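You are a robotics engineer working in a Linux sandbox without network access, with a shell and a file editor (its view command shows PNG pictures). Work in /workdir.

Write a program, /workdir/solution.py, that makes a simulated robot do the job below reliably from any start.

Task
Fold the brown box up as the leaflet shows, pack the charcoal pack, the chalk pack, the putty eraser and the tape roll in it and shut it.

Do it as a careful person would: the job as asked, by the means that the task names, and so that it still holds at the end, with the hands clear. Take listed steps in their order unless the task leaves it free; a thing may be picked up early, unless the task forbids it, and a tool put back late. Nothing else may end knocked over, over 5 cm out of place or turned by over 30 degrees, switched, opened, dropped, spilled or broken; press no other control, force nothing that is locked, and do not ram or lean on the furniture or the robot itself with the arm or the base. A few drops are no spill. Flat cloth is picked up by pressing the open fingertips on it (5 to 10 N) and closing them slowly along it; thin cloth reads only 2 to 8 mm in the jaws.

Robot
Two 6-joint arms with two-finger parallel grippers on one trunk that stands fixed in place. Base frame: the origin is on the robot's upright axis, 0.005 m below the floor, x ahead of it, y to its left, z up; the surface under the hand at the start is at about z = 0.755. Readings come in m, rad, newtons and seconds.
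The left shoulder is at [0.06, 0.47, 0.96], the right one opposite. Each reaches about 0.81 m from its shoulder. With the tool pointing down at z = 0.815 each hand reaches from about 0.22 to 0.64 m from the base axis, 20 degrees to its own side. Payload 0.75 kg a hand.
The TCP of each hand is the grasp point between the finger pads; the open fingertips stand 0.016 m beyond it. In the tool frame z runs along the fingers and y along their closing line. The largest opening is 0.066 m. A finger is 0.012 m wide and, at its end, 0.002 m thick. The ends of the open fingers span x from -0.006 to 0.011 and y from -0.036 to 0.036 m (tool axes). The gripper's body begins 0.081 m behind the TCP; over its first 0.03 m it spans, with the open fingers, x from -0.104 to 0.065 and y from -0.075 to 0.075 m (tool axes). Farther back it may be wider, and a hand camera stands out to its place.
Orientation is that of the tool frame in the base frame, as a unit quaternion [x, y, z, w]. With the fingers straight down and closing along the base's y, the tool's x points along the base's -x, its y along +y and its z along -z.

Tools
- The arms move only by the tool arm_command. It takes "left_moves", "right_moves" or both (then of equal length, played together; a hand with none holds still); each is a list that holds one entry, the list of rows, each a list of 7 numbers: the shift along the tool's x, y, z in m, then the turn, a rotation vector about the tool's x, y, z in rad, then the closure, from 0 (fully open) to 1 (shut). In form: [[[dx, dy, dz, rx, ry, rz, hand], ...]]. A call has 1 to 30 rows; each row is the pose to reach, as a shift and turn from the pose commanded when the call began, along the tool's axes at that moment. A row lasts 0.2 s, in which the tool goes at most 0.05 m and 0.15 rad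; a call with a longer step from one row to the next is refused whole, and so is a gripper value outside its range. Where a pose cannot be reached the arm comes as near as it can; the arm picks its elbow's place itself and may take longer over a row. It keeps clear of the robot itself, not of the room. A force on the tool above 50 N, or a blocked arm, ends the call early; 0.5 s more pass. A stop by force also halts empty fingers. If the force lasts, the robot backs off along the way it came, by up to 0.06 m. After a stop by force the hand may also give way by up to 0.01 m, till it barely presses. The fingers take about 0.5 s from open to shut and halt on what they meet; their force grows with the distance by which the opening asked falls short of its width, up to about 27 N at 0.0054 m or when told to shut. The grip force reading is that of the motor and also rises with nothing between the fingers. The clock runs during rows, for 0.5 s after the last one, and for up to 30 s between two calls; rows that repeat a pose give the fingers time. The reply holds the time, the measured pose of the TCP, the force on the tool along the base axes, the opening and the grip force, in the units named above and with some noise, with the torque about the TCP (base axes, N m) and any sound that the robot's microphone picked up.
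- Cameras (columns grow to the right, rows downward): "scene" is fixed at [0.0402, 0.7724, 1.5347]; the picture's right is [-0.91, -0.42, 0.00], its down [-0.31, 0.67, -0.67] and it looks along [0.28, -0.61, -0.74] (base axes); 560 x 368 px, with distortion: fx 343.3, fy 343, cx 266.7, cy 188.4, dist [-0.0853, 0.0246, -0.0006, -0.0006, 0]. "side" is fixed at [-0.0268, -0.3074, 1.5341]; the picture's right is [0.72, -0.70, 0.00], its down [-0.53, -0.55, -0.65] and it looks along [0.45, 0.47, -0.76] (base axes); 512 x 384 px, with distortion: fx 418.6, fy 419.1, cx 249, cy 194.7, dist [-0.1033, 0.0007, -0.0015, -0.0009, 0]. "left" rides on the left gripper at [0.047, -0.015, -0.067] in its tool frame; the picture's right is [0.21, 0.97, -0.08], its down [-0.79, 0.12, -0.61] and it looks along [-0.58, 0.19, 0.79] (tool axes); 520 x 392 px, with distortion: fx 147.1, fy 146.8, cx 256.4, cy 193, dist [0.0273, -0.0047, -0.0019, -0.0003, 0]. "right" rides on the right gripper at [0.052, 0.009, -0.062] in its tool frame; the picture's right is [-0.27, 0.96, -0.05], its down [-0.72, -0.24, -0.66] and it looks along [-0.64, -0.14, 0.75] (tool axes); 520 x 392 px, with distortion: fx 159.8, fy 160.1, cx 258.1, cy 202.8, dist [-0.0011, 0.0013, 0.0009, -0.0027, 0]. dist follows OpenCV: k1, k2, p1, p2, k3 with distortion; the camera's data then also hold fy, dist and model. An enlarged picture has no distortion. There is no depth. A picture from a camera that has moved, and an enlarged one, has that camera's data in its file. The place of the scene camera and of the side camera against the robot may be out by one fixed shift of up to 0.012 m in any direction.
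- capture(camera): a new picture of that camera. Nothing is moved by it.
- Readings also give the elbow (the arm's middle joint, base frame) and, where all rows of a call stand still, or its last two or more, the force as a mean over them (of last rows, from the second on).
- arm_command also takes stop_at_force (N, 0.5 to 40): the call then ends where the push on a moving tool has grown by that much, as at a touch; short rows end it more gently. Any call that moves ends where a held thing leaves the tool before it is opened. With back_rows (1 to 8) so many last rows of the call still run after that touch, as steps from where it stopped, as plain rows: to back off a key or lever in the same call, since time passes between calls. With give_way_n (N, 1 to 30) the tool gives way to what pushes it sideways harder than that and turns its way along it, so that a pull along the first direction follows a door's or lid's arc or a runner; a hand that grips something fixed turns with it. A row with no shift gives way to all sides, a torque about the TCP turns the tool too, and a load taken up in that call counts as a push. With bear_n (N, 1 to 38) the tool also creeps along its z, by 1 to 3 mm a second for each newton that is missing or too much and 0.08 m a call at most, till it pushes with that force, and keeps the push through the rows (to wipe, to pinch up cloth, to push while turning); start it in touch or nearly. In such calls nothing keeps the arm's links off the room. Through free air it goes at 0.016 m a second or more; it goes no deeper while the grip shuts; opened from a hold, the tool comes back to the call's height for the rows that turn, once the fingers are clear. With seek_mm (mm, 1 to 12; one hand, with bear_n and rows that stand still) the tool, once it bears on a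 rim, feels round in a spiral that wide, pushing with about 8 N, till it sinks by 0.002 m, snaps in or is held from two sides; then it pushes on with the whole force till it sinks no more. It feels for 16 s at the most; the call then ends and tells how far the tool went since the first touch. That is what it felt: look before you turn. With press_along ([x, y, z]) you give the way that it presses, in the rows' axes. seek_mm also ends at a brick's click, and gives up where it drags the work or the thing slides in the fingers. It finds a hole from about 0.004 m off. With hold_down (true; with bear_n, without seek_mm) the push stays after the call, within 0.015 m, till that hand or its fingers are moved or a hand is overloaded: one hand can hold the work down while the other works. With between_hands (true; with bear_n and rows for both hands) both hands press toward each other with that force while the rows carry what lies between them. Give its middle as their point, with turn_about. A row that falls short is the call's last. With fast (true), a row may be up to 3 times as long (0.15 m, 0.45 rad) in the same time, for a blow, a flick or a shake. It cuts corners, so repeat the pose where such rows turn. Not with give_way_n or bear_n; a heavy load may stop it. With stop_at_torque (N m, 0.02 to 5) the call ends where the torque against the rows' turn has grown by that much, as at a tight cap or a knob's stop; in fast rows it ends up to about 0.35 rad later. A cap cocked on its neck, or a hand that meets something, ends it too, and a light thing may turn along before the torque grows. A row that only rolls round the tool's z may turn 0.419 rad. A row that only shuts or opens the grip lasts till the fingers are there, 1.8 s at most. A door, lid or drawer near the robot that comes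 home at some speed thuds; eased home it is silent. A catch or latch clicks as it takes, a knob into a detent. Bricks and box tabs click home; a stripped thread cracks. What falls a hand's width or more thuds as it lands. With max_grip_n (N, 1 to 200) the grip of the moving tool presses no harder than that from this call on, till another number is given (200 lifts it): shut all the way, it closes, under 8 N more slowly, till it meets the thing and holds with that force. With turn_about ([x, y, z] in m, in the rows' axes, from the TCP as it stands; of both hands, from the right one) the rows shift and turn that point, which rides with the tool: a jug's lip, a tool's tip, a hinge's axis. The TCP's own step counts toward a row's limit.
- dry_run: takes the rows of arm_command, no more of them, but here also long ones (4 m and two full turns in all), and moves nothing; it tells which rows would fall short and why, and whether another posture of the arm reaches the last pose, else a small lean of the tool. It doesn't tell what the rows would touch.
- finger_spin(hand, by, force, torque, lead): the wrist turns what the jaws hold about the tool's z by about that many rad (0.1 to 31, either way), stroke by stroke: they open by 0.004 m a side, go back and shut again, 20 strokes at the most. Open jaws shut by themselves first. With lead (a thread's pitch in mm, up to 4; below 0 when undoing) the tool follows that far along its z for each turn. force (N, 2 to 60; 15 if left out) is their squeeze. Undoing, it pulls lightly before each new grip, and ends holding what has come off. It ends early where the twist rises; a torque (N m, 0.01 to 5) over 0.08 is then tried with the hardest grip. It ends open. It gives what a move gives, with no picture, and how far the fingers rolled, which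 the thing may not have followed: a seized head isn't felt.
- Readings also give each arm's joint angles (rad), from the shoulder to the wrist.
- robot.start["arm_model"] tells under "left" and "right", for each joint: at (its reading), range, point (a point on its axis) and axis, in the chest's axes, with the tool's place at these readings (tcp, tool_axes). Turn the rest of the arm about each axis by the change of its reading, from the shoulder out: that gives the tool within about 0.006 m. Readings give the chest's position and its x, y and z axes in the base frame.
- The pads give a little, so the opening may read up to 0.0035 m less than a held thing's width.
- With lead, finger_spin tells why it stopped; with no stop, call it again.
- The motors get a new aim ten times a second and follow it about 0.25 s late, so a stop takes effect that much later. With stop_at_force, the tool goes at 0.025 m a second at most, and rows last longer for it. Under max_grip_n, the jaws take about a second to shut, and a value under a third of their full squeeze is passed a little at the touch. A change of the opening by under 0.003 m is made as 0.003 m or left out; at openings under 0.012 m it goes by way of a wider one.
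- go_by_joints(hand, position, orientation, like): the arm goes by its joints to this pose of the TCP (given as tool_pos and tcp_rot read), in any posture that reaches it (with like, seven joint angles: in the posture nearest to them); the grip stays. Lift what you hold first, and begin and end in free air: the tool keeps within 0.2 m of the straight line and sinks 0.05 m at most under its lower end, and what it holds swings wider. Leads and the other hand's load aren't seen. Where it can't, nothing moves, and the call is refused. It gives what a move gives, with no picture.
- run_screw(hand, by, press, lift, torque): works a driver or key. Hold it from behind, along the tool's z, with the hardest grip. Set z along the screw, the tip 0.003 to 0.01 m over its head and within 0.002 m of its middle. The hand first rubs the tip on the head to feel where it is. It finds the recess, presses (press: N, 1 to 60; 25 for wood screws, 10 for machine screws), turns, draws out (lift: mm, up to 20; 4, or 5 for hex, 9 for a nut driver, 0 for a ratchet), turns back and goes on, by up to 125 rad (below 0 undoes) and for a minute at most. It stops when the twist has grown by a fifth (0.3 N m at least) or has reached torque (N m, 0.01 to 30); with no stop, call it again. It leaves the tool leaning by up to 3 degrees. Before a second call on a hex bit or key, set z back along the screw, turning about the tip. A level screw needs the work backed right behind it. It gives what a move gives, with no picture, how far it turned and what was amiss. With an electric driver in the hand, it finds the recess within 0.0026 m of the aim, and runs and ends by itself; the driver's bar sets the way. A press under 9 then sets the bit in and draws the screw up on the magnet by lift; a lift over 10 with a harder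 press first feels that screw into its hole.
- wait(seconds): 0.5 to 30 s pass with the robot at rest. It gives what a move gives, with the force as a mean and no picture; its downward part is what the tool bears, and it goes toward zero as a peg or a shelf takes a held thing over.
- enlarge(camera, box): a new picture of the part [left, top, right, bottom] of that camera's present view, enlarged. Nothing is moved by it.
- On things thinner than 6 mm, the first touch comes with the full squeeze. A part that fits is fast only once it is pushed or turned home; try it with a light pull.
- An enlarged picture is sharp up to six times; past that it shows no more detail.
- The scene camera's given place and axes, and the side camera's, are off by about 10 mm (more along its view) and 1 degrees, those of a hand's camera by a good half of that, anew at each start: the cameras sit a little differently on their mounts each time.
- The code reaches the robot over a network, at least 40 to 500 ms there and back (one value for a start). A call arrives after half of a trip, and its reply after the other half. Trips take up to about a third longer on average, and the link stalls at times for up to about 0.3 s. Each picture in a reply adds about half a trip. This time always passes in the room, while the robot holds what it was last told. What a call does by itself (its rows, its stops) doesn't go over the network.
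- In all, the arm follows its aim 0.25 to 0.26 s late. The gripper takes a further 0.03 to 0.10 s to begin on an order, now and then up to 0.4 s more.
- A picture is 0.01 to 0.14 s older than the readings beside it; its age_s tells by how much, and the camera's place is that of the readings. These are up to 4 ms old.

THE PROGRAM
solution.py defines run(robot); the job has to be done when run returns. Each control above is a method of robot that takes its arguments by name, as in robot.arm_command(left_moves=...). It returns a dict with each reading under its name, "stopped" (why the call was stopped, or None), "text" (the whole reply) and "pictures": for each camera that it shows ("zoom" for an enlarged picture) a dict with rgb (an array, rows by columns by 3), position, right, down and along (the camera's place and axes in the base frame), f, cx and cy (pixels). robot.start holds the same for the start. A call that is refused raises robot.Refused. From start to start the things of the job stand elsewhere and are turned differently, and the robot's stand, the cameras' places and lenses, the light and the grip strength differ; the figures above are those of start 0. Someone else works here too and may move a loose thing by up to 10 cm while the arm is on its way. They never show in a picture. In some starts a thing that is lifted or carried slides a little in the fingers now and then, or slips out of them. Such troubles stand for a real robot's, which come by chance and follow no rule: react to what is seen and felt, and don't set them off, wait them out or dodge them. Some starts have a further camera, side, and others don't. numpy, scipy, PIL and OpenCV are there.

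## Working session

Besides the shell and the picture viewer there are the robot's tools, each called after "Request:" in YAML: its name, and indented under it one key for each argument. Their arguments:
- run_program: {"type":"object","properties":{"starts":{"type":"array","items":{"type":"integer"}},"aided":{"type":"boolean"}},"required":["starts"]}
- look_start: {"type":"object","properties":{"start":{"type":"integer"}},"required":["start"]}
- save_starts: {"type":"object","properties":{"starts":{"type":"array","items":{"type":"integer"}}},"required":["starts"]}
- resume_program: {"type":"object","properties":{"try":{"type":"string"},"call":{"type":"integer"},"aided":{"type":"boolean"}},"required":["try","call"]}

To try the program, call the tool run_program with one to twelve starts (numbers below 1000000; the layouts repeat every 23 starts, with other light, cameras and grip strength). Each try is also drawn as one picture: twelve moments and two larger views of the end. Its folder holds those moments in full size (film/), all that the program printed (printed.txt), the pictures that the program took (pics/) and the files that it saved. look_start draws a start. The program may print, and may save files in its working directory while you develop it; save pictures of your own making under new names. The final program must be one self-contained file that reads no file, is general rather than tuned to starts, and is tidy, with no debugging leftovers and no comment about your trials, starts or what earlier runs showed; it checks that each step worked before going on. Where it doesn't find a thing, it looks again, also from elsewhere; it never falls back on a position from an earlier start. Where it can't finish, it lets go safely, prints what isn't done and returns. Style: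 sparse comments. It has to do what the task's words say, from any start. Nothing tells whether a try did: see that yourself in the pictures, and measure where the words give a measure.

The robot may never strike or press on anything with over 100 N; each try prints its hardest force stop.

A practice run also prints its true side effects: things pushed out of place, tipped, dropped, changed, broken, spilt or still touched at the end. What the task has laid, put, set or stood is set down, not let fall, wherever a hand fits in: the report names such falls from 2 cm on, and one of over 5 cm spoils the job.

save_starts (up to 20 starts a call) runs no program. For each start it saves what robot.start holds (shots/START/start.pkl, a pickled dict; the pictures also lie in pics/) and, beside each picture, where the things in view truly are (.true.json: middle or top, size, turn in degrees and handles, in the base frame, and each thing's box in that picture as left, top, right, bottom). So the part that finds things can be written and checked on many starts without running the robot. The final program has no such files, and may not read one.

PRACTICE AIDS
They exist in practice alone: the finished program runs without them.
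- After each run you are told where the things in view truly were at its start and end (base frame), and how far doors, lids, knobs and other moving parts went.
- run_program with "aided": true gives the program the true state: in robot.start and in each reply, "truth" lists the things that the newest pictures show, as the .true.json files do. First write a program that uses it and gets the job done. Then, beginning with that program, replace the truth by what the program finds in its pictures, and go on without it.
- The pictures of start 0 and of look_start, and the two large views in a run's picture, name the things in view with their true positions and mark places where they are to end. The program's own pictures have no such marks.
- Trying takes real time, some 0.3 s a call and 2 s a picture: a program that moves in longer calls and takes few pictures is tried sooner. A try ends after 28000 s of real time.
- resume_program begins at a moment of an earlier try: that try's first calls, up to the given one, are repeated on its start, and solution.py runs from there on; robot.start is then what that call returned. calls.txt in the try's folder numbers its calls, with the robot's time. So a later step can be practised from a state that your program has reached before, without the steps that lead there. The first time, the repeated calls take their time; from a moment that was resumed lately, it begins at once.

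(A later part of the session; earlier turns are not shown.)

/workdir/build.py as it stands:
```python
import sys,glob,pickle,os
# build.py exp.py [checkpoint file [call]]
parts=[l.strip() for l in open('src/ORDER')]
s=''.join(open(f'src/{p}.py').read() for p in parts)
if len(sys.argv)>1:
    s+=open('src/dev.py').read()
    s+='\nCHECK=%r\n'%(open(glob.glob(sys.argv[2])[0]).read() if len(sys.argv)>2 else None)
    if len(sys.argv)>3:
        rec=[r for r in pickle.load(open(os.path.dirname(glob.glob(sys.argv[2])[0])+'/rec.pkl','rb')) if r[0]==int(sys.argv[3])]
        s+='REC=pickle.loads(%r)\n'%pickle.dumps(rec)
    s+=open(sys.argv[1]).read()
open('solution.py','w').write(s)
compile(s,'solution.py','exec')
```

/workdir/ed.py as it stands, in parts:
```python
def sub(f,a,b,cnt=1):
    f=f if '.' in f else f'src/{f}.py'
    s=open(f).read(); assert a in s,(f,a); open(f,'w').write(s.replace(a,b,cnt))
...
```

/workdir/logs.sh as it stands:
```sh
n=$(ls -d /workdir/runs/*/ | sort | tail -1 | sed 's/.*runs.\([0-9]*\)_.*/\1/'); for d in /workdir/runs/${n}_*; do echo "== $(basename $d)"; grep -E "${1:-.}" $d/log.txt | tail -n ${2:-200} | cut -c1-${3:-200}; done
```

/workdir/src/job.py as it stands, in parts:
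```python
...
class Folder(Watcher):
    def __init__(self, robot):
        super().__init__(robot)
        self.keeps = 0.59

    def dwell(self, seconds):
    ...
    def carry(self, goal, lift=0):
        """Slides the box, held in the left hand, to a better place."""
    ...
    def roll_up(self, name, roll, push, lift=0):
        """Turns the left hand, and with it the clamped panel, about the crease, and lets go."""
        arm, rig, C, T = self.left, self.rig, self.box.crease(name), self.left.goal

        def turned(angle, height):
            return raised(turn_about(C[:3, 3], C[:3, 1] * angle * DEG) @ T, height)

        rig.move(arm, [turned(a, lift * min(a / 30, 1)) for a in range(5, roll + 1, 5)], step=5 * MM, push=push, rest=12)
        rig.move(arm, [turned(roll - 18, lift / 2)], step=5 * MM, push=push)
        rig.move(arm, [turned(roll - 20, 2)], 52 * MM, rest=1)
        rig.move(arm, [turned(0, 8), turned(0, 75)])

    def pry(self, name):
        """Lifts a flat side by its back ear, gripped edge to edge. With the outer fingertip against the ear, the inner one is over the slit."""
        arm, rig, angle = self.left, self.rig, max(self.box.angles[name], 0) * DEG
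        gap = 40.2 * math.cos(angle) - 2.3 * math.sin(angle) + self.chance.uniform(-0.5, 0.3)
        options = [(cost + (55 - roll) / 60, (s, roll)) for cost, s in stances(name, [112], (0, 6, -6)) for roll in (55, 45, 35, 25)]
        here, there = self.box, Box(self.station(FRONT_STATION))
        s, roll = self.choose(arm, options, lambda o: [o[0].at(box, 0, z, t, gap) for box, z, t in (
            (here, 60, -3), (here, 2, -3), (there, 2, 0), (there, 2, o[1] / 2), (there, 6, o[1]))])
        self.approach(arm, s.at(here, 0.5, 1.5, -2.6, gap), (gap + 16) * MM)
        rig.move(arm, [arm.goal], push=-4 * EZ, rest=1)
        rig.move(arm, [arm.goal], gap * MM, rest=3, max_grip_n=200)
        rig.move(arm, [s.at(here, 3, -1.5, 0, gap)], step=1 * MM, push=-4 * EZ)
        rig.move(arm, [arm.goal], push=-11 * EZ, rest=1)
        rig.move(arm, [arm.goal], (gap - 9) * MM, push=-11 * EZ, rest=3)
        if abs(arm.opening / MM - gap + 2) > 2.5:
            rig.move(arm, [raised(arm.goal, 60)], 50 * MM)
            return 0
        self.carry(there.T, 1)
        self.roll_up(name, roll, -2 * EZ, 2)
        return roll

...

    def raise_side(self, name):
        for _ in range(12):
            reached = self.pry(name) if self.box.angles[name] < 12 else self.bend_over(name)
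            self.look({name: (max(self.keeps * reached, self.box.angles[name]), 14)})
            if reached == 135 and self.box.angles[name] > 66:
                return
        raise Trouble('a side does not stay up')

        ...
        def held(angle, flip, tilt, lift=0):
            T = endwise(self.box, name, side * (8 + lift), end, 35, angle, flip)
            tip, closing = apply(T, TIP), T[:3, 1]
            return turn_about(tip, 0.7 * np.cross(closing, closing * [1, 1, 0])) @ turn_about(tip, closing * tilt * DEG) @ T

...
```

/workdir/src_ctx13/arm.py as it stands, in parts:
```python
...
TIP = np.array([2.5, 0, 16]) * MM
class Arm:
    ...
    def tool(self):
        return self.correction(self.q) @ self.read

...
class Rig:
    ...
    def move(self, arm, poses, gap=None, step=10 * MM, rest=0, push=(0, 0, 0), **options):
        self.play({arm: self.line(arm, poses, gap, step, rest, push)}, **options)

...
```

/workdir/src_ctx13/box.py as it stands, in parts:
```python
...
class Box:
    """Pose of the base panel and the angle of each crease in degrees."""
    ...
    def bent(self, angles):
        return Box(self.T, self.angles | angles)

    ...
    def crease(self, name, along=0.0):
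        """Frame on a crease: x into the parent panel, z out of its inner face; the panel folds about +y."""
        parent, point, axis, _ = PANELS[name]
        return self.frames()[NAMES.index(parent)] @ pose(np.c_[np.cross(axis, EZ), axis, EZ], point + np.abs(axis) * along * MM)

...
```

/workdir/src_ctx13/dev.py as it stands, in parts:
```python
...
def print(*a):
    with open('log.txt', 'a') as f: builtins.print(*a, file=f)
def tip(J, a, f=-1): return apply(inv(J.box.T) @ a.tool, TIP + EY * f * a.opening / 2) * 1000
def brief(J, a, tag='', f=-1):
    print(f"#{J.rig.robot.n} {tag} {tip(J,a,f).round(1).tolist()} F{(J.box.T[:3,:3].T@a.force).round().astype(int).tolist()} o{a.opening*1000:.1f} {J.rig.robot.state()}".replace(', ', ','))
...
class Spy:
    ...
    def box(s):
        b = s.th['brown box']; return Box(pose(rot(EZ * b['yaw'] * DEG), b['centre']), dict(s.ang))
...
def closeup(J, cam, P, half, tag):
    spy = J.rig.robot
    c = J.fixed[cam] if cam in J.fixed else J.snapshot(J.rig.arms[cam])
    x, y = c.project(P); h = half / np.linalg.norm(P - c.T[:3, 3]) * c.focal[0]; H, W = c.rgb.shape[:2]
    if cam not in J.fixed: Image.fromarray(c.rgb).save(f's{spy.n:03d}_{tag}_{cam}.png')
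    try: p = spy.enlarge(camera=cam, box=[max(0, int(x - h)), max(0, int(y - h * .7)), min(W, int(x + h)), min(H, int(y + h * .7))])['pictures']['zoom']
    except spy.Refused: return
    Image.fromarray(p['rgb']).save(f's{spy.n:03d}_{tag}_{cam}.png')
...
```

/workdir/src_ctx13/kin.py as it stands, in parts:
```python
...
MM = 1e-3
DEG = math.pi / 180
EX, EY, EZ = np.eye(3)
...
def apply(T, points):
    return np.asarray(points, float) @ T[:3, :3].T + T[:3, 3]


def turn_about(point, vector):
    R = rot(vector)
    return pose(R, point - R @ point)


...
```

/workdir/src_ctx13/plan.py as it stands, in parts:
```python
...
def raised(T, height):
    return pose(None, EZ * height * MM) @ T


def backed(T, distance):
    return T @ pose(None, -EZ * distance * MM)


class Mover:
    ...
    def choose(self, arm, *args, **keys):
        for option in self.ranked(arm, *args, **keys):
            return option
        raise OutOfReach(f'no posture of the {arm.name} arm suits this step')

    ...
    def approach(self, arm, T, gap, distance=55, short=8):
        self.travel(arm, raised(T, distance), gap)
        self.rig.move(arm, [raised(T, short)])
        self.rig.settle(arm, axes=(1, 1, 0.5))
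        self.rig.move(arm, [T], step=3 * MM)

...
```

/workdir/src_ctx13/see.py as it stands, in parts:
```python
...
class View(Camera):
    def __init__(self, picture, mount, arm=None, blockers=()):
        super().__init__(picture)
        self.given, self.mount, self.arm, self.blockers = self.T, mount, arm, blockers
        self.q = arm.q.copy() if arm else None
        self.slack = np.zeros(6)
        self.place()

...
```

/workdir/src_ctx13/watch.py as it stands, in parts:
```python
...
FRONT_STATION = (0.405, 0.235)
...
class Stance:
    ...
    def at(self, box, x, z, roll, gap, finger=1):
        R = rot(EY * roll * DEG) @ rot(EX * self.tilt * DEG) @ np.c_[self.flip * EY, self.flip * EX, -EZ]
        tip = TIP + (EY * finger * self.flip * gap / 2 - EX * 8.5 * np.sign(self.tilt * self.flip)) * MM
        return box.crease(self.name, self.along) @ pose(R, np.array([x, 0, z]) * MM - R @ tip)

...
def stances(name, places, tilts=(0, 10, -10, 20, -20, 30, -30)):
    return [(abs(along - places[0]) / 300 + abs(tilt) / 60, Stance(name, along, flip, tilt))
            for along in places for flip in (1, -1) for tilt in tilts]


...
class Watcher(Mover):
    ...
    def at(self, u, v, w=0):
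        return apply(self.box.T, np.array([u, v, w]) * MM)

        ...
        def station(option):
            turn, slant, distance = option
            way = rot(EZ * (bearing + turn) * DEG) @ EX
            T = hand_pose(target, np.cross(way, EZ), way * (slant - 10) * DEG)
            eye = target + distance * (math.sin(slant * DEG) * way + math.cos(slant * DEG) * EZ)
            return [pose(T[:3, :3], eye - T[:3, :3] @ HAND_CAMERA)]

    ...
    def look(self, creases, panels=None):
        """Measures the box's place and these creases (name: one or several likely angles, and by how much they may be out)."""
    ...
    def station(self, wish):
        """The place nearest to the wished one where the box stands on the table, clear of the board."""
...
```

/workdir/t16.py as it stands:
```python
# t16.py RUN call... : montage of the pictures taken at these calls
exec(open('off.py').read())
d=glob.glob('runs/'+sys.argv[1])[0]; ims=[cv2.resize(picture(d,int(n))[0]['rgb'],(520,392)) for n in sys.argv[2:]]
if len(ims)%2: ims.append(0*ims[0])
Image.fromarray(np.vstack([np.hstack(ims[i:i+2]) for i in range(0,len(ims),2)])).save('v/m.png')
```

```bash
cd /workdir && cat > src/e7.py <<'E'
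def roll_up(self, name, roll, push, lift=0):
    arm, rig, C, T = self.left, self.rig, self.box.crease(name), self.left.goal
    def turned(angle, height):
        return raised(turn_about(C[:3, 3], C[:3, 1] * angle * DEG) @ T, height)
    for a in range(0, roll + 1, 8):
        rig.move(arm, [turned(a, lift * min(a / 30, 1))], step=5 * MM, push=push)
        closeup(self, 'left', apply(arm.tool, TIP), 0.04, f'r{a}')
        brief(self, arm, f'roll {a} true {math.asin(arm.tool[2,1])/DEG:.0f}')
        if arm.opening < 34 * MM: break
Folder.roll_up = roll_up
def experiment(J,rig,L,R,spy):
    J.pry(('side', -1))
E
python3 build.py src/e7.py 'runs/095_start205/ck_00.txt'
```

```text
(no output)
```

Request:
resume_program:
  try: "095_start205"
  call: 119
  aided: true

```text
start 205: the program ran to its end; ended at 237 s after 25 calls; force stops 0; side effects: kit box left back ear is still touched; kit box back is still touched; picture: runs/096_start205/film.png
truly, at the start (base frame, m): brown box middle [0.475, 0.168, 0.754], turned 14.0 degrees; charcoal pack middle [0.656, -0.211, 0.77], turned -120.0 degrees; brown box inside top [0.475, 0.17, 0.756], turned 14.0 degrees; chalk pack middle [0.563, -0.229, 0.769], turned 68.0 degrees; putty eraser middle [0.474, -0.268, 0.769], turned -52.0 degrees; tape roll middle [0.413, -0.238, 0.77], turned -159.0 degrees; brown box left side middle [0.365, 0.14, 0.754], turned to 0.0 degrees (shut 90.0, open 0.0); brown box left front ear middle [0.395, 0.022, 0.754], turned to -0.0 degrees (shut 90.0, open 0.0); brown box left back ear middle [0.336, 0.255, 0.754], turned to 0.0 degrees (shut 90.0, open 0.0); brown box front wall middle [0.505, 0.052, 0.754], turned to -0.0 degrees (shut 90.0, open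 0.0); brown box wall top middle [0.511, 0.027, 0.754], turned to -0.0 degrees (shut 90.0, open 0.0); brown box back wall middle [0.446, 0.283, 0.754], turned to -0.0 degrees (shut 90.0, open 0.0); brown box inner wall middle [0.517, 0.003, 0.754], turned to 0.0 degrees (shut 90.0, open 0.0); brown box left lid wing middle [0.316, 0.371, 0.754], turned to 0.0 degrees (shut 90.0, open 0.0); brown box right side middle [0.586, 0.196, 0.754], turned to 0.0 degrees (shut 90.0, open 0.0); brown box right front ear middle [0.616, 0.078, 0.754], turned to -0.0 degrees (shut 90.0, open 0.0)
truly, at the end (base frame, m): brown box middle [0.421, 0.234, 0.755], turned 0.0 degrees; charcoal pack middle [0.656, -0.211, 0.77], turned -120.0 degrees; brown box inside top [0.421, 0.236, 0.756], turned 0.0 degrees; chalk pack middle [0.563, -0.229, 0.769], turned 68.0 degrees; putty eraser middle [0.474, -0.268, 0.769], turned -52.0 degrees; tape roll middle [0.413, -0.238, 0.77], turned -159.0 degrees; brown box left back ear middle [0.306, 0.352, 0.757], turned to 4.7 degrees (shut 90.0, open 0.0); brown box back wall middle [0.42, 0.353, 0.755], turned to -0.7 degrees (shut 90.0, open 0.0); brown box left side middle [0.307, 0.233, 0.755], turned to -0.2 degrees (shut 90.0, open 0.0); brown box left lid wing middle [0.315, 0.469, 0.755], turned to 0.0 degrees (shut 90.0, open 0.0); brown box lid middle [0.419, 0.467, 0.755], turned to 0.5 degrees (shut 90.0, open 0.0); brown box right back ear middle [0.534, 0.354, 0.755], turned to 0.0 degrees (shut 90.0, open 0.0); brown box left front ear middle [0.308, 0.111, 0.754], turned to 0.1 degrees (shut 90.0, open 0.0); brown box right lid wing middle [0.524, 0.471, 0.755], turned to 0.2 degrees (shut 90.0, open 0.0); brown box right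 side middle [0.535, 0.235, 0.755], turned to 0.6 degrees (shut 90.0, open 0.0); brown box front wall middle [0.422, 0.115, 0.754], turned to 0.2 degrees (shut 90.0, open 0.0)
truly, parts that move: brown box left side turns from 90 (shut) to 0 (open) degrees: 0 at the start, -0.2 to 12.8 on the way, -0.2 at the end; brown box left front ear turns from 90 (shut) to 0 (open) degrees: -0 at the start, -0 to 0.1 on the way, 0.1 at the end; brown box left back ear turns from 90 (shut) to 0 (open) degrees: 0 at the start, -1.3 to 4.7 on the way, 4.7 at the end; brown box front wall turns from 90 (shut) to 0 (open) degrees: -0 at the start, -0 to 0.2 on the way, 0.2 at the end; brown box wall top turns from 90 (shut) to 0 (open) degrees: -0 at the start, -0 to -0 on the way, 0 at the end; brown box back wall turns from 90 (shut) to 0 (open) degrees: -0 at the start, -0.8 to 0.2 on the way, -0.7 at the end; brown box inner wall turns from 90 (shut) to 0 (open) degrees: 0 at the start, 0 to 0 on the way, 0 at the end; brown box left lid wing turns from 90 (shut) to 0 (open) degrees: 0 at the start, 0 to 0 on the way, 0 at the end
```

```bash
cd /workdir && ./logs.sh . 30 170; cat t21.py; python3 t21.py 096_start205
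```

```text
== 096_start205
#134 roll 0 true -0 [-129.8,111.9,-1.5] F[8,-6,-6] o38.5 box [421,235,754] 0 t0 
#137 roll 8 true -8 [-127.4,111.0,4.9] F[-10,4,5] o38.5 box [423,233,755] 0 t0 s-=8
#140 roll 16 true -16 [-125.8,110.8,10.1] F[-10,3,4] o38.5 box [424,233,755] 0 t1 s-=13
  #141 ! stopped in row 2 (left hand): the held thing left the tool; the commanded pose is now the measured one
#144 roll 24 true -24 [-121.5,111.5,12.9] F[-12,2,3] o31.8 box [421,234,755] 0 t0 s-=-0 be-=5
CHECKPOINT end call 144
import sys,glob,cv2,numpy as np
from PIL import Image
fs=sorted(glob.glob('runs/'+sys.argv[1]+'/s[0-9]*.png'),key=lambda f:(f.split('_')[-1],f))
ims=[cv2.resize(np.array(Image.open(f).convert('RGB')),(360,270)) for f in fs]
while len(ims)%4: ims.append(ims[0]*0)
Image.fromarray(np.vstack([np.hstack(ims[i:i+4]) for i in range(0,len(ims),4)])).save('v/m.png')
```

View /workdir/v/m.png

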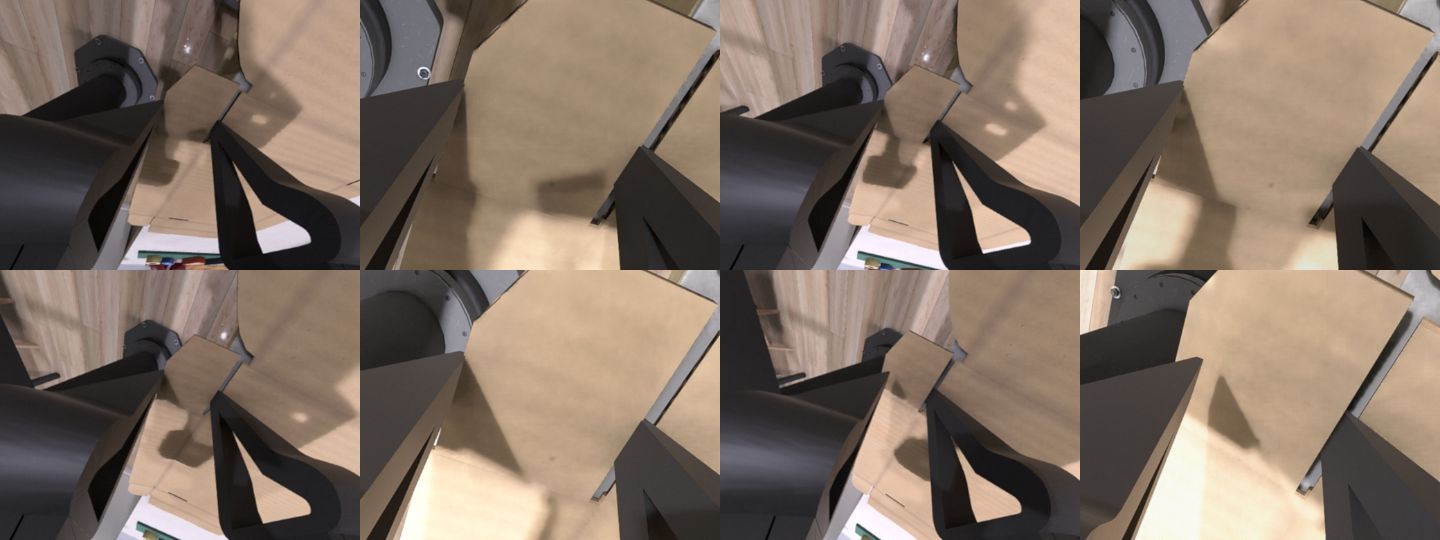

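```bash
cd /workdir && sed -n 1,40p src/watch.py && cat > src/e7.py <<'E'
def pry(self, name, rho, along=112):
        arm, rig, angle = self.left, self.rig, max(self.box.angles[name], 0) * DEG
        gap = 40.2 * math.cos(angle) - 2.3 * math.sin(angle) + self.chance.uniform(-0.5, 0.3)
        options = [(cost + (55 - roll) / 60, (s, roll)) for cost, s in stances(name, [along], (0, 6, -6)) for roll in (55, 45, 35, 25)]
        here, there = self.box, Box(self.station(FRONT_STATION))
        s, roll = self.choose(arm, options, lambda o: [o[0].at(box, 0, z, t, gap) for box, z, t in (
            (here, 60, -3), (here, 2, -3), (there, 2, 0), (there, 2, o[1] / 2), (there, 6, o[1]))])
        self.approach(arm, s.at(here, 0.5, 1.5, -2.6, gap), (gap + 16) * MM)
        rig.move(arm, [arm.goal], push=-4 * EZ, rest=1)
        rig.move(arm, [arm.goal], gap * MM, rest=3, max_grip_n=200)
        rig.move(arm, [s.at(here, 3, -1.5 - 0.7 * rho, rho, gap)], step=1 * MM, push=-4 * EZ)
        rig.move(arm, [arm.goal], push=-11 * EZ, rest=1)
        rig.move(arm, [arm.goal], (gap - 9) * MM, push=-11 * EZ, rest=3)
        print('PRY', name, rho, roll, tip(self, arm, -1), tip(self, arm, 1), arm.opening)
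        if abs(arm.opening / MM - gap + 2) > 2.5:
            rig.move(arm, [raised(arm.goal, 60)], 50 * MM)
            return 0
        self.carry(there.T, 1)
        self.roll_up(name, roll, -2 * EZ, 2)
        return roll
def experiment(J,rig,L,R,spy):
    for side, rhos in ((-1, [-1.5]), (1, [0, -1.2, -2.4])):
        name = ('side', side)
        for rho in rhos:
            reached = pry(J, name, rho)
            J.look({name: (max(J.keeps * reached, J.box.angles[name]), 14)})
            if J.box.angles[name] > 10: break
E
cat > /tmp/e.py <<'E'
from ed import *
sub('job',"rig.move(arm, [turned(roll - 20, 2)], 52 * MM, rest=1)\n        rig.move(arm, [turned(0, 8), turned(0, 75)])",
 "rig.move(arm, [turned(roll - 20, 4)], 52 * MM, rest=1)\n        rig.move(arm, [backed(arm.goal, 16), turned(0, 30), turned(0, 75)], step=7 * MM)")
E
PYTHONPATH=. python3 /tmp/e.py; python3 build.py src/e7.py 'runs/095_start205/ck_00.txt'
```

```text
WORK_PLACE = np.array([0.45, 0.18, 0.753])
FRONT_STATION = (0.405, 0.235)
LID_STATION = (0.40, 0.11)
PACK_STATION = (0.39, 0.01)
FREE_DEPTH = 0.37
HAND_CAMERA = np.array([50, 0, -65]) * MM


class Stance:
    """Hand poses across a crease: x into the parent panel, z up from it (mm), roll toward the parent (degrees)."""

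    def __init__(self, name, along, flip, tilt):
        self.name, self.along, self.flip, self.tilt = name, along, flip, tilt

    def at(self, box, x, z, roll, gap, finger=1):
        R = rot(EY * roll * DEG) @ rot(EX * self.tilt * DEG) @ np.c_[self.flip * EY, self.flip * EX, -EZ]
        tip = TIP + (EY * finger * self.flip * gap / 2 - EX * 8.5 * np.sign(self.tilt * self.flip)) * MM
        return box.crease(self.name, self.along) @ pose(R, np.array([x, 0, z]) * MM - R @ tip)

    def gripping(self, box, radius, angle, lag=3):
        return self.at(box, -radius * math.cos(angle * DEG), radius * math.sin(angle * DEG), angle + lag - 90, 0)


def stances(name, places, tilts=(0, 10, -10, 20, -20, 30, -30)):
    return [(abs(along - places[0]) / 300 + abs(tilt) / 60, Stance(name, along, flip, tilt))
            for along in places for flip in (1, -1) for tilt in tilts]


def endwise(box, name, along, end, radius, angle, flip):
    """Hand pose that holds a panel by one end, the fingers lying along the crease."""
    R = rot(EY * angle * DEG)
    y, z = flip * R[:, 2], -end * EY
    tool = np.c_[np.cross(y, z), y, z]
    return box.crease(name, along) @ pose(tool, -R[:, 0] * radius * MM - tool @ TIP)


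class Watcher(Mover):
    """Keeps track of the box and the things."""
```

Request:
resume_program:
  try: "095_start205"
  call: 119
  aided: true

```text
start 205: the program ran to its end; ended at 436 s after 116 calls; force stops 0; side effects: none; picture: runs/097_start205/film.png
truly, at the start (base frame, m): brown box middle [0.475, 0.168, 0.754], turned 14.0 degrees; charcoal pack middle [0.656, -0.211, 0.77], turned -120.0 degrees; brown box inside top [0.475, 0.17, 0.756], turned 14.0 degrees; chalk pack middle [0.563, -0.229, 0.769], turned 68.0 degrees; putty eraser middle [0.474, -0.268, 0.769], turned -52.0 degrees; tape roll middle [0.413, -0.238, 0.77], turned -159.0 degrees; brown box left side middle [0.365, 0.14, 0.754], turned to 0.0 degrees (shut 90.0, open 0.0); brown box left front ear middle [0.395, 0.022, 0.754], turned to -0.0 degrees (shut 90.0, open 0.0); brown box left back ear middle [0.336, 0.255, 0.754], turned to 0.0 degrees (shut 90.0, open 0.0); brown box front wall middle [0.505, 0.052, 0.754], turned to -0.0 degrees (shut 90.0, open 0.0); brown box wall top middle [0.511, 0.027, 0.754], turned to -0.0 degrees (shut 90.0, open 0.0); brown box back wall middle [0.446, 0.283, 0.754], turned to -0.0 degrees (shut 90.0, open 0.0); brown box inner wall middle [0.517, 0.003, 0.754], turned to 0.0 degrees (shut 90.0, open 0.0); brown box left lid wing middle [0.316, 0.371, 0.754], turned to 0.0 degrees (shut 90.0, open 0.0); brown box right side middle [0.586, 0.196, 0.754], turned to 0.0 degrees (shut 90.0, open 0.0); brown box right front ear middle [0.616, 0.078, 0.754], turned to -0.0 degrees (shut 90.0, open 0.0)
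truly, at the end (base frame, m): brown box middle [0.401, 0.238, 0.754], turned -1.0 degrees; charcoal pack middle [0.656, -0.211, 0.77], turned -120.0 degrees; brown box inside top [0.401, 0.24, 0.756], turned -1.0 degrees; chalk pack middle [0.563, -0.229, 0.769], turned 68.0 degrees; putty eraser middle [0.474, -0.268, 0.769], turned -52.0 degrees; tape roll middle [0.413, -0.238, 0.77], turned -159.0 degrees; brown box right side middle [0.515, 0.237, 0.755], turned to 1.3 degrees (shut 90.0, open 0.0); brown box right front ear middle [0.513, 0.115, 0.755], turned to 0.3 degrees (shut 90.0, open 0.0); brown box front wall middle [0.399, 0.119, 0.754], turned to 0.0 degrees (shut 90.0, open 0.0); brown box right back ear middle [0.517, 0.355, 0.755], turned to 1.3 degrees (shut 90.0, open 0.0); brown box wall top middle [0.399, 0.093, 0.754], turned to 0.0 degrees (shut 90.0, open 0.0); brown box inner wall middle [0.399, 0.067, 0.754], turned to 0.0 degrees (shut 90.0, open 0.0); brown box back wall middle [0.403, 0.357, 0.754], turned to -0.0 degrees (shut 90.0, open 0.0); brown box left side middle [0.287, 0.24, 0.755], turned to 1.1 degrees (shut 90.0, open 0.0); brown box left front ear middle [0.285, 0.118, 0.755], turned to 0.1 degrees (shut 90.0, open 0.0); brown box left back ear middle [0.289, 0.358, 0.755], turned to 0.7 degrees (shut 90.0, open 0.0)
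truly, parts that move: brown box left side turns from 90 (shut) to 0 (open) degrees: 0 at the start, -0.6 to 2.9 on the way, 1.1 at the end; brown box left front ear turns from 90 (shut) to 0 (open) degrees: -0 at the start, -0 to 0.2 on the way, 0.1 at the end; brown box left back ear turns from 90 (shut) to 0 (open) degrees: 0 at the start, -0.5 to 9.8 on the way, 0.7 at the end; brown box front wall turns from 90 (shut) to 0 (open) degrees: -0 at the start, -0 to 0.3 on the way, 0 at the end; brown box wall top turns from 90 (shut) to 0 (open) degrees: -0 at the start, -0 to -0 on the way, 0 at the end; brown box back wall turns from 90 (shut) to 0 (open) degrees: -0 at the start, -2.4 to -0 on the way, -0 at the end; brown box inner wall turns from 90 (shut) to 0 (open) degrees: 0 at the start, 0 to 0 on the way, 0 at the end; brown box left lid wing turns from 90 (shut) to 0 (open) degrees: 0 at the start, 0 to 0 on the way, 0 at the end
```

```bash
cd /workdir && ./logs.sh . 30 170
```

```text
== 097_start205
PRY ('side', -1) -1.5 45 [-131.   113.3   -2.5] [-92.6 113.1  -1.8] 0.0385
  #131 ! stopped in row 11 (left hand): the held thing left the tool; the commanded pose is now the measured one
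#142 LOOK [429,234] 0 d[0,1] a0.68 s-=1(-3)
PRY ('side', 1) 0 45 [ 87.8 121.2  -1.4] [126.3 121.3  -1.4] 0.0385
  #154 ! stopped in row 10 (left hand): the held thing left the tool; the commanded pose is now the measured one
#173 LOOK [408,234] 1 d[0,0] a0.66 s+=0(-1)
PRY ('side', 1) -1.2 45 [ 89.9 122.   -0.9] [128.4 122.2  -1.4] 0.0385
  #185 ! stopped in row 11 (left hand): the held thing left the tool; the commanded pose is now the measured one
#204 LOOK [406,234] 1 d[1,0] a0.66 s+=0(-1)
PRY ('side', 1) -2.4 45 [ 88.7 120.7   0.2] [127.2 120.9  -1.2] 0.0385
  #216 ! stopped in row 11 (left hand): the held thing left the tool; the commanded pose is now the measured one
#235 LOOK [402,238] -1 d[1,0] a0.64 s+=1(-0)
CHECKPOINT end call 235
```

```bash
cd /workdir && cat > /tmp/e.py <<'E'
from ed import *
sub('job',"def pry(self, name):","def pry(self, name, ear_only):")
sub('job',"""        self.carry(there.T, 1)
        self.roll_up(name, roll, -2 * EZ, 2)
        return roll
""","""        self.carry(there.T, 1)
        if ear_only:
            self.roll_up(('back ear', name[1]), 35, -2 * EZ, 2)
            return 0
        self.roll_up(name, roll, -2 * EZ, 2)
        return roll
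""")
E
PYTHONPATH=. python3 /tmp/e.py; grep -n "turned(roll - 20" src/job.py; cat > src/e7.py <<'E'
def experiment(J,rig,L,R,spy):
    for side in (-1, 1):
        name, ear = ('side', side), ('back ear', side)
        for only in (True, False):
            reached = J.pry(name, only)
            J.look({name: (max(J.keeps * reached, J.box.angles[name]), 14), ear: (10, 8)})
E
python3 build.py src/e7.py 'runs/095_start205/ck_00.txt'
```

```text
36:        rig.move(arm, [turned(roll - 20, 4)], 52 * MM, rest=1)
```

Request:
resume_program:
  try: "095_start205"
  call: 119
  aided: true

```text
start 205: the program ran to its end; ended at 411 s after 107 calls; force stops 0; side effects: none; picture: runs/098_start205/film.png
truly, at the start (base frame, m): brown box middle [0.475, 0.168, 0.754], turned 14.0 degrees; charcoal pack middle [0.656, -0.211, 0.77], turned -120.0 degrees; brown box inside top [0.475, 0.17, 0.756], turned 14.0 degrees; chalk pack middle [0.563, -0.229, 0.769], turned 68.0 degrees; putty eraser middle [0.474, -0.268, 0.769], turned -52.0 degrees; tape roll middle [0.413, -0.238, 0.77], turned -159.0 degrees; brown box left side middle [0.365, 0.14, 0.754], turned to 0.0 degrees (shut 90.0, open 0.0); brown box left front ear middle [0.395, 0.022, 0.754], turned to -0.0 degrees (shut 90.0, open 0.0); brown box left back ear middle [0.336, 0.255, 0.754], turned to 0.0 degrees (shut 90.0, open 0.0); brown box front wall middle [0.505, 0.052, 0.754], turned to -0.0 degrees (shut 90.0, open 0.0); brown box wall top middle [0.511, 0.027, 0.754], turned to -0.0 degrees (shut 90.0, open 0.0); brown box back wall middle [0.446, 0.283, 0.754], turned to -0.0 degrees (shut 90.0, open 0.0); brown box inner wall middle [0.517, 0.003, 0.754], turned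 to 0.0 degrees (shut 90.0, open 0.0); brown box left lid wing middle [0.316, 0.371, 0.754], turned to 0.0 degrees (shut 90.0, open 0.0); brown box right side middle [0.586, 0.196, 0.754], turned to 0.0 degrees (shut 90.0, open 0.0); brown box right front ear middle [0.616, 0.078, 0.754], turned to -0.0 degrees (shut 90.0, open 0.0)
truly, at the end (base frame, m): brown box middle [0.407, 0.234, 0.754], turned 1.0 degrees; charcoal pack middle [0.656, -0.211, 0.77], turned -120.0 degrees; brown box inside top [0.407, 0.236, 0.756], turned 1.0 degrees; chalk pack middle [0.563, -0.229, 0.769], turned 68.0 degrees; putty eraser middle [0.474, -0.268, 0.769], turned -52.0 degrees; tape roll middle [0.413, -0.238, 0.77], turned -159.0 degrees; brown box right side middle [0.52, 0.235, 0.762], turned to 19.1 degrees (shut 90.0, open 0.0); brown box right back ear middle [0.516, 0.353, 0.767], turned to 13.0 degrees (shut 90.0, open 0.0); brown box back wall middle [0.405, 0.353, 0.754], turned to -0.0 degrees (shut 90.0, open 0.0); brown box right front ear middle [0.521, 0.114, 0.762], turned to 0.4 degrees (shut 90.0, open 0.0); brown box front wall middle [0.408, 0.115, 0.754], turned to 0.2 degrees (shut 90.0, open 0.0); brown box right lid wing middle [0.509, 0.471, 0.754], turned to 0.1 degrees (shut 90.0, open 0.0); brown box wall top middle [0.409, 0.089, 0.755], turned to 0.0 degrees (shut 90.0, open 0.0); brown box left side middle [0.295, 0.232, 0.765], turned to 26.7 degrees (shut 90.0, open 0.0); brown box left back ear middle [0.297, 0.35, 0.77], turned to 15.3 degrees (shut 90.0, open 0.0); brown box lid middle [0.404, 0.467, 0.754], turned to 0.0 degrees (shut 90.0, open 0.0)
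truly, parts that move: brown box left side turns from 90 (shut) to 0 (open) degrees: 0 at the start, -0.5 to 53.1 on the way, 26.7 at the end; brown box left front ear turns from 90 (shut) to 0 (open) degrees: -0 at the start, -0 to 0.5 on the way, 0.5 at the end; brown box left back ear turns from 90 (shut) to 0 (open) degrees: 0 at the start, -0.4 to 34 on the way, 15.3 at the end; brown box front wall turns from 90 (shut) to 0 (open) degrees: -0 at the start, -0 to 0.5 on the way, 0.2 at the end; brown box wall top turns from 90 (shut) to 0 (open) degrees: -0 at the start, -0 to -0 on the way, 0 at the end; brown box back wall turns from 90 (shut) to 0 (open) degrees: -0 at the start, -0.8 to -0 on the way, -0 at the end; brown box inner wall turns from 90 (shut) to 0 (open) degrees: 0 at the start, 0 to 0 on the way, 0 at the end; brown box left lid wing turns from 90 (shut) to 0 (open) degrees: 0 at the start, 0 to 0 on the way, 0 at the end
```

```bash
cd /workdir && ./logs.sh . 30 170
```

```text
== 098_start205
#155 LOOK [422,235] 0 d[1,1] a0.63 s-=0(-3) be-=15(+4)
#176 LOOK [431,233] 0 d[0,1] a0.69 s-=27(-1) be-=15(-16)
#197 LOOK [410,232] 0 d[1,1] a0.70 be-=15(-16) s+=-1(-1) be+=12(+0)
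#226 LOOK [408,234] 1 d[1,0] a0.64 be-=15(-16) s+=19(-1) be+=13(-0)
CHECKPOINT end call 226
```

```bash
cd /workdir && grep -n "KINDS = " -A8 src/things.py && cat > /tmp/e.py <<'E'
from ed import *
sub('job',"def pry(self, name, ear_only):","def pry(self, name):")
sub('job',"""        if ear_only:
            self.roll_up(('back ear', name[1]), 35, -2 * EZ, 2)
            return 0
        self.roll_up(name, roll, -2 * EZ, 2)
        return roll
""","""        ear = 'back ear', name[1]
        if self.slippery and self.box.angles[ear] < 10:  # a raised ear sits deeper in the fingers the next time
            self.box = self.box.bent({ear: 14 if self.roll_up(ear, 35, -2 * EZ, 2) else 4})
            return 0
        self.slippery |= not self.roll_up(name, roll, -2 * EZ, 2)
        return roll
""")
sub('job','''about the crease, and lets go."""
        arm, rig, C, T = self.left, self.rig, self.box.crease(name), self.left.goal
''','''about the crease, and lets go. Tells whether the grip held."""
        arm, rig, C, T, width = self.left, self.rig, self.box.crease(name), self.left.goal, self.left.opening
''')
sub('job',"""        rig.move(arm, [turned(roll - 18, lift / 2)], step=5 * MM, push=push)
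""","""        held = arm.opening > width - 4 * MM
        rig.move(arm, [turned(roll - 18, lift / 2)], step=5 * MM, push=push)
""")
sub('job',"turned(0, 30), turned(0, 75)], step=7 * MM)\n","turned(0, 30), turned(0, 75)], step=7 * MM)\n        return held\n")
sub('job',"""    def __init__(self, robot):
        super().__init__(robot)
        self.keeps = 0.59
""","""    keeps = 0.59  # the share of a bend that a crease keeps
    slippery = False
""")
sub('job',"""    def raise_side(self, name):
        for _ in range(12):
""","""    def raise_side(self, name):
        ear = 'back ear', name[1]
        for _ in range(12):
""")
sub('job',"self.look({name: (max(self.keeps * reached, self.box.angles[name]), 14)})","self.look({name: (max(self.keeps * reached, self.box.angles[name]), 14), ear: (self.box.angles[ear], 6 if reached == 135 else 0.5)})")
E
PYTHONPATH=. python3 /tmp/e.py; grep -n "def track" -A48 src/see.py
```

```text
74:KINDS = {
75-    'charcoal pack': ((105, 34, 18), lambda r, g, b: (-4.2 - 10 * g, 2.5 - 25 * np.abs(r - g + 0.02), 2.2 - 25 * np.abs(g - b + 0.02))),
76-    'chalk pack': ((85, 40, 18), lambda r, g, b: (12 * (r - g) - 3.2, 20 * (g - b) + 0.6)),
77-    'putty eraser': ((44, 34, 18), lambda r, g, b: (16 * (b - g) - 2.1, 10 * (b - r) - 2)),
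78-    'tape roll': ((52, 52, 18), lambda r, g, b: (25 * (g - b) - 2.7, 20 * (g - b) - 40 * (r - g), 25 * (r - g) + 1.5, 10 * g + 6.5)),
79-}
80-
81-
82-def likeness(view, points, name, box, step):
221:def track(views, box, creases):
222-    trusted = ~np.any([CARRIED[k] for k in creases] + [np.zeros(len(NAMES))], 0)[EDGE_PANEL]
223-    guesses = [box] + [search(v, box, (0.024, 0.024), 8 * DEG, 6 * MM)[1] for v in views[:1]]
224-    found = max((refine(views, g, {}, (12, 7, 4), trusted=trusted) for g in guesses), key=lambda b: agreement(views, b, trusted))
225-    if agreement(views, found, trusted) < 0.5:
226-        guesses = [search(v, box, (0.12, 0.12), 40 * DEG, 10 * MM)[1] for v in views]
227-        found = max([found] + [refine(views, g, {}, (12, 7, 4), trusted=trusted) for g in guesses], key=lambda b: agreement(views, b, trusted))
228-    several = {name: angles for name, (angles, _) in creases.items() if np.ndim(angles)}
229-    spreads = {name: spread for name, (_, spread) in creases.items()}
230-    if several:
231-        name = list(creases)[len(several)]
232-        guesses = [scan(views, found.bent(dict(zip(several, angles))), name, spreads[name]) for angles in product(*several.values())]
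233-        found = max(guesses, key=lambda b: support(views, b, ~trusted))
234-    for name, spread in spreads.items():
235-        found = scan(views, found, name, spread)
236-    return refine(views, found, spreads, (6, 4, 3), (3 * MM, 0.02))
```

View /workdir/runs/094_start204/film.png

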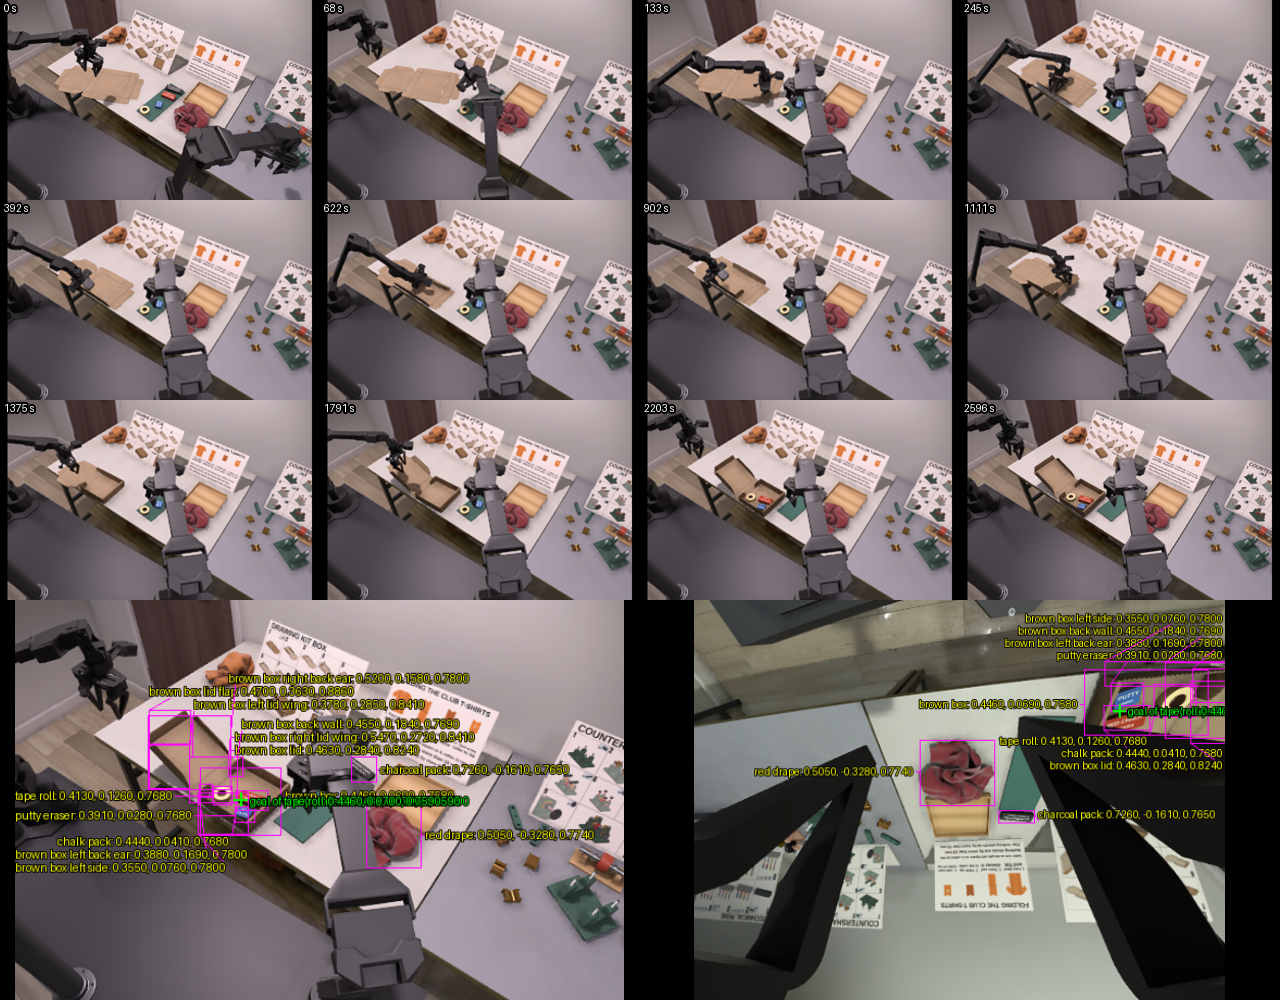

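```bash
cd /workdir && cat runs/094_start204/printed.txt; awk '$2>1850' runs/094_start204/calls.txt | awk '{printf "%s%s ", ($4=="arm_command"?"":$1), ($4=="arm_command"?".":substr($4,1,1))}' | cut -c1-1500; echo; sed -n '/CHECKPOINT 16/,/CHECKPOINT 20/p' runs/095_start204/log.txt | cut -c1-190
```

```text
Not done: packing the things and the steps after it (no hand can bring the remaining things into the box).
. 844c 845e 846e . . . . . . 853w . . . . 858c . 860c 861e 862e . . . . . . . . 871c . 873c 874e 875e . 877c . 879c 880e 881e . . 884c . 886c . . 889c . . . . . . . . . . . 901c . 903c 904e 905e . 907c . 909c 910e 911e . . 914c . 916c . . 919c . . . . . . . . . . . . . . . . 936c . 938c 939e 940e . . 943c . 945c . . . 949c . . . . . . . . . . . . . 963c . 965c 966e 967e . . 970c . 972c . . 975c . . . . . . . . . . . . . . . . . 993c . 995c 996e 997e . 999c . 1001c . 1003c 1004e 1005e . . 1008c . 1010c . . 1013c . . . . . . . . . . 1024g . 1026g . 1028c . 1030c 1031e 1032e . 1034c . 1036c 1037e 1038e . . 1041c . 1043c . . 1046c . . . . . . . . . . . . . 1060c . 1062c 1063e 1064e . 1066c . 1068c 1069e 1070e . . 1073c . 1075c . . . . 1080c . 1082c 1083e 1084e . . . . . . . . . . 1095c . 1097c 1098e 1099e . 1101c . 1103c 1104e 1105e . . 1108c . 1110c . . . . 1115c . 1117c 1118e 1119e . . . . . . . . . 1129c . 1131c 1132e 1133e . 1135c . 1137c 1138e 1139e . . 1142c . 1144c . . . . 1149c . 1151c 1152e 1153e . . . . . . . . . . 1164c . 1166c 1167e 1168e . 1170c . 1172c 1173e 1174e . . 1177c . 1179c . . . 

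CHECKPOINT 16 call 854
#875 LOOK [437,65] -5 d[1,1] a0.61 top=92(-7) inner=87(+9)
#881 LOOK [437,65] -5 d[1,1] a0.66 top=92(-7) inner=87(+9)
#887 THINGS char [656,-157] d4 z-0 0° | chal [594,-154] d3 z1 0° | putt [506,-142] d3 z-0 -2° | tape [428,-96] d3 z-0 0°
#925 LOOK [437,66] -5 d[1,1] a0.64 top=92(-7) inner=87(+9)
#931 THINGS char [481,90] d2 z1 0° | chal [593,-154] d2 z1 0° | putt [506,-142] d3 z-0 0° | tape [428,-96] d3 z-0 0°
CHECKPOINT 17 call 931
#968 LOOK [441,68] -5 d[2,1] a0.63 top=92(-7) inner=87(+9)
#974 THINGS char [484,92] d2 z1 0° | chal [593,-154] d2 z1 1° | putt [506,-142] d2 z-0 0° | tape [404,122] d1 z1 0°
CHECKPOINT 18 call 974
#1013 LOOK [440,68] -5 d[1,1] a0.64 top=92(-7) inner=87(+9)
#1019 THINGS char [483,91] d2 z1 0° | chal [436,41] d1 z1 0° | putt [506,-142] d3 z-0 -2° | tape [403,122] d1 z1 0°
CHECKPOINT 19 call 1019
#1058 LOOK [441,69] -5 d[1,0] a0.63 top=92(-7) inner=87(+9)
#1064 THINGS char [484,92] d1 z1 0° | chal [438,42] d1 z1 -1° | putt [387,22] d1 z1 0° | tape [404,122] d1 z1 0°
CHECKPOINT 20 call 1064
```

```bash
cd /workdir && python3 t16.py 094_start204 886 889 916 919 945 949
```

```text
(no output)
```

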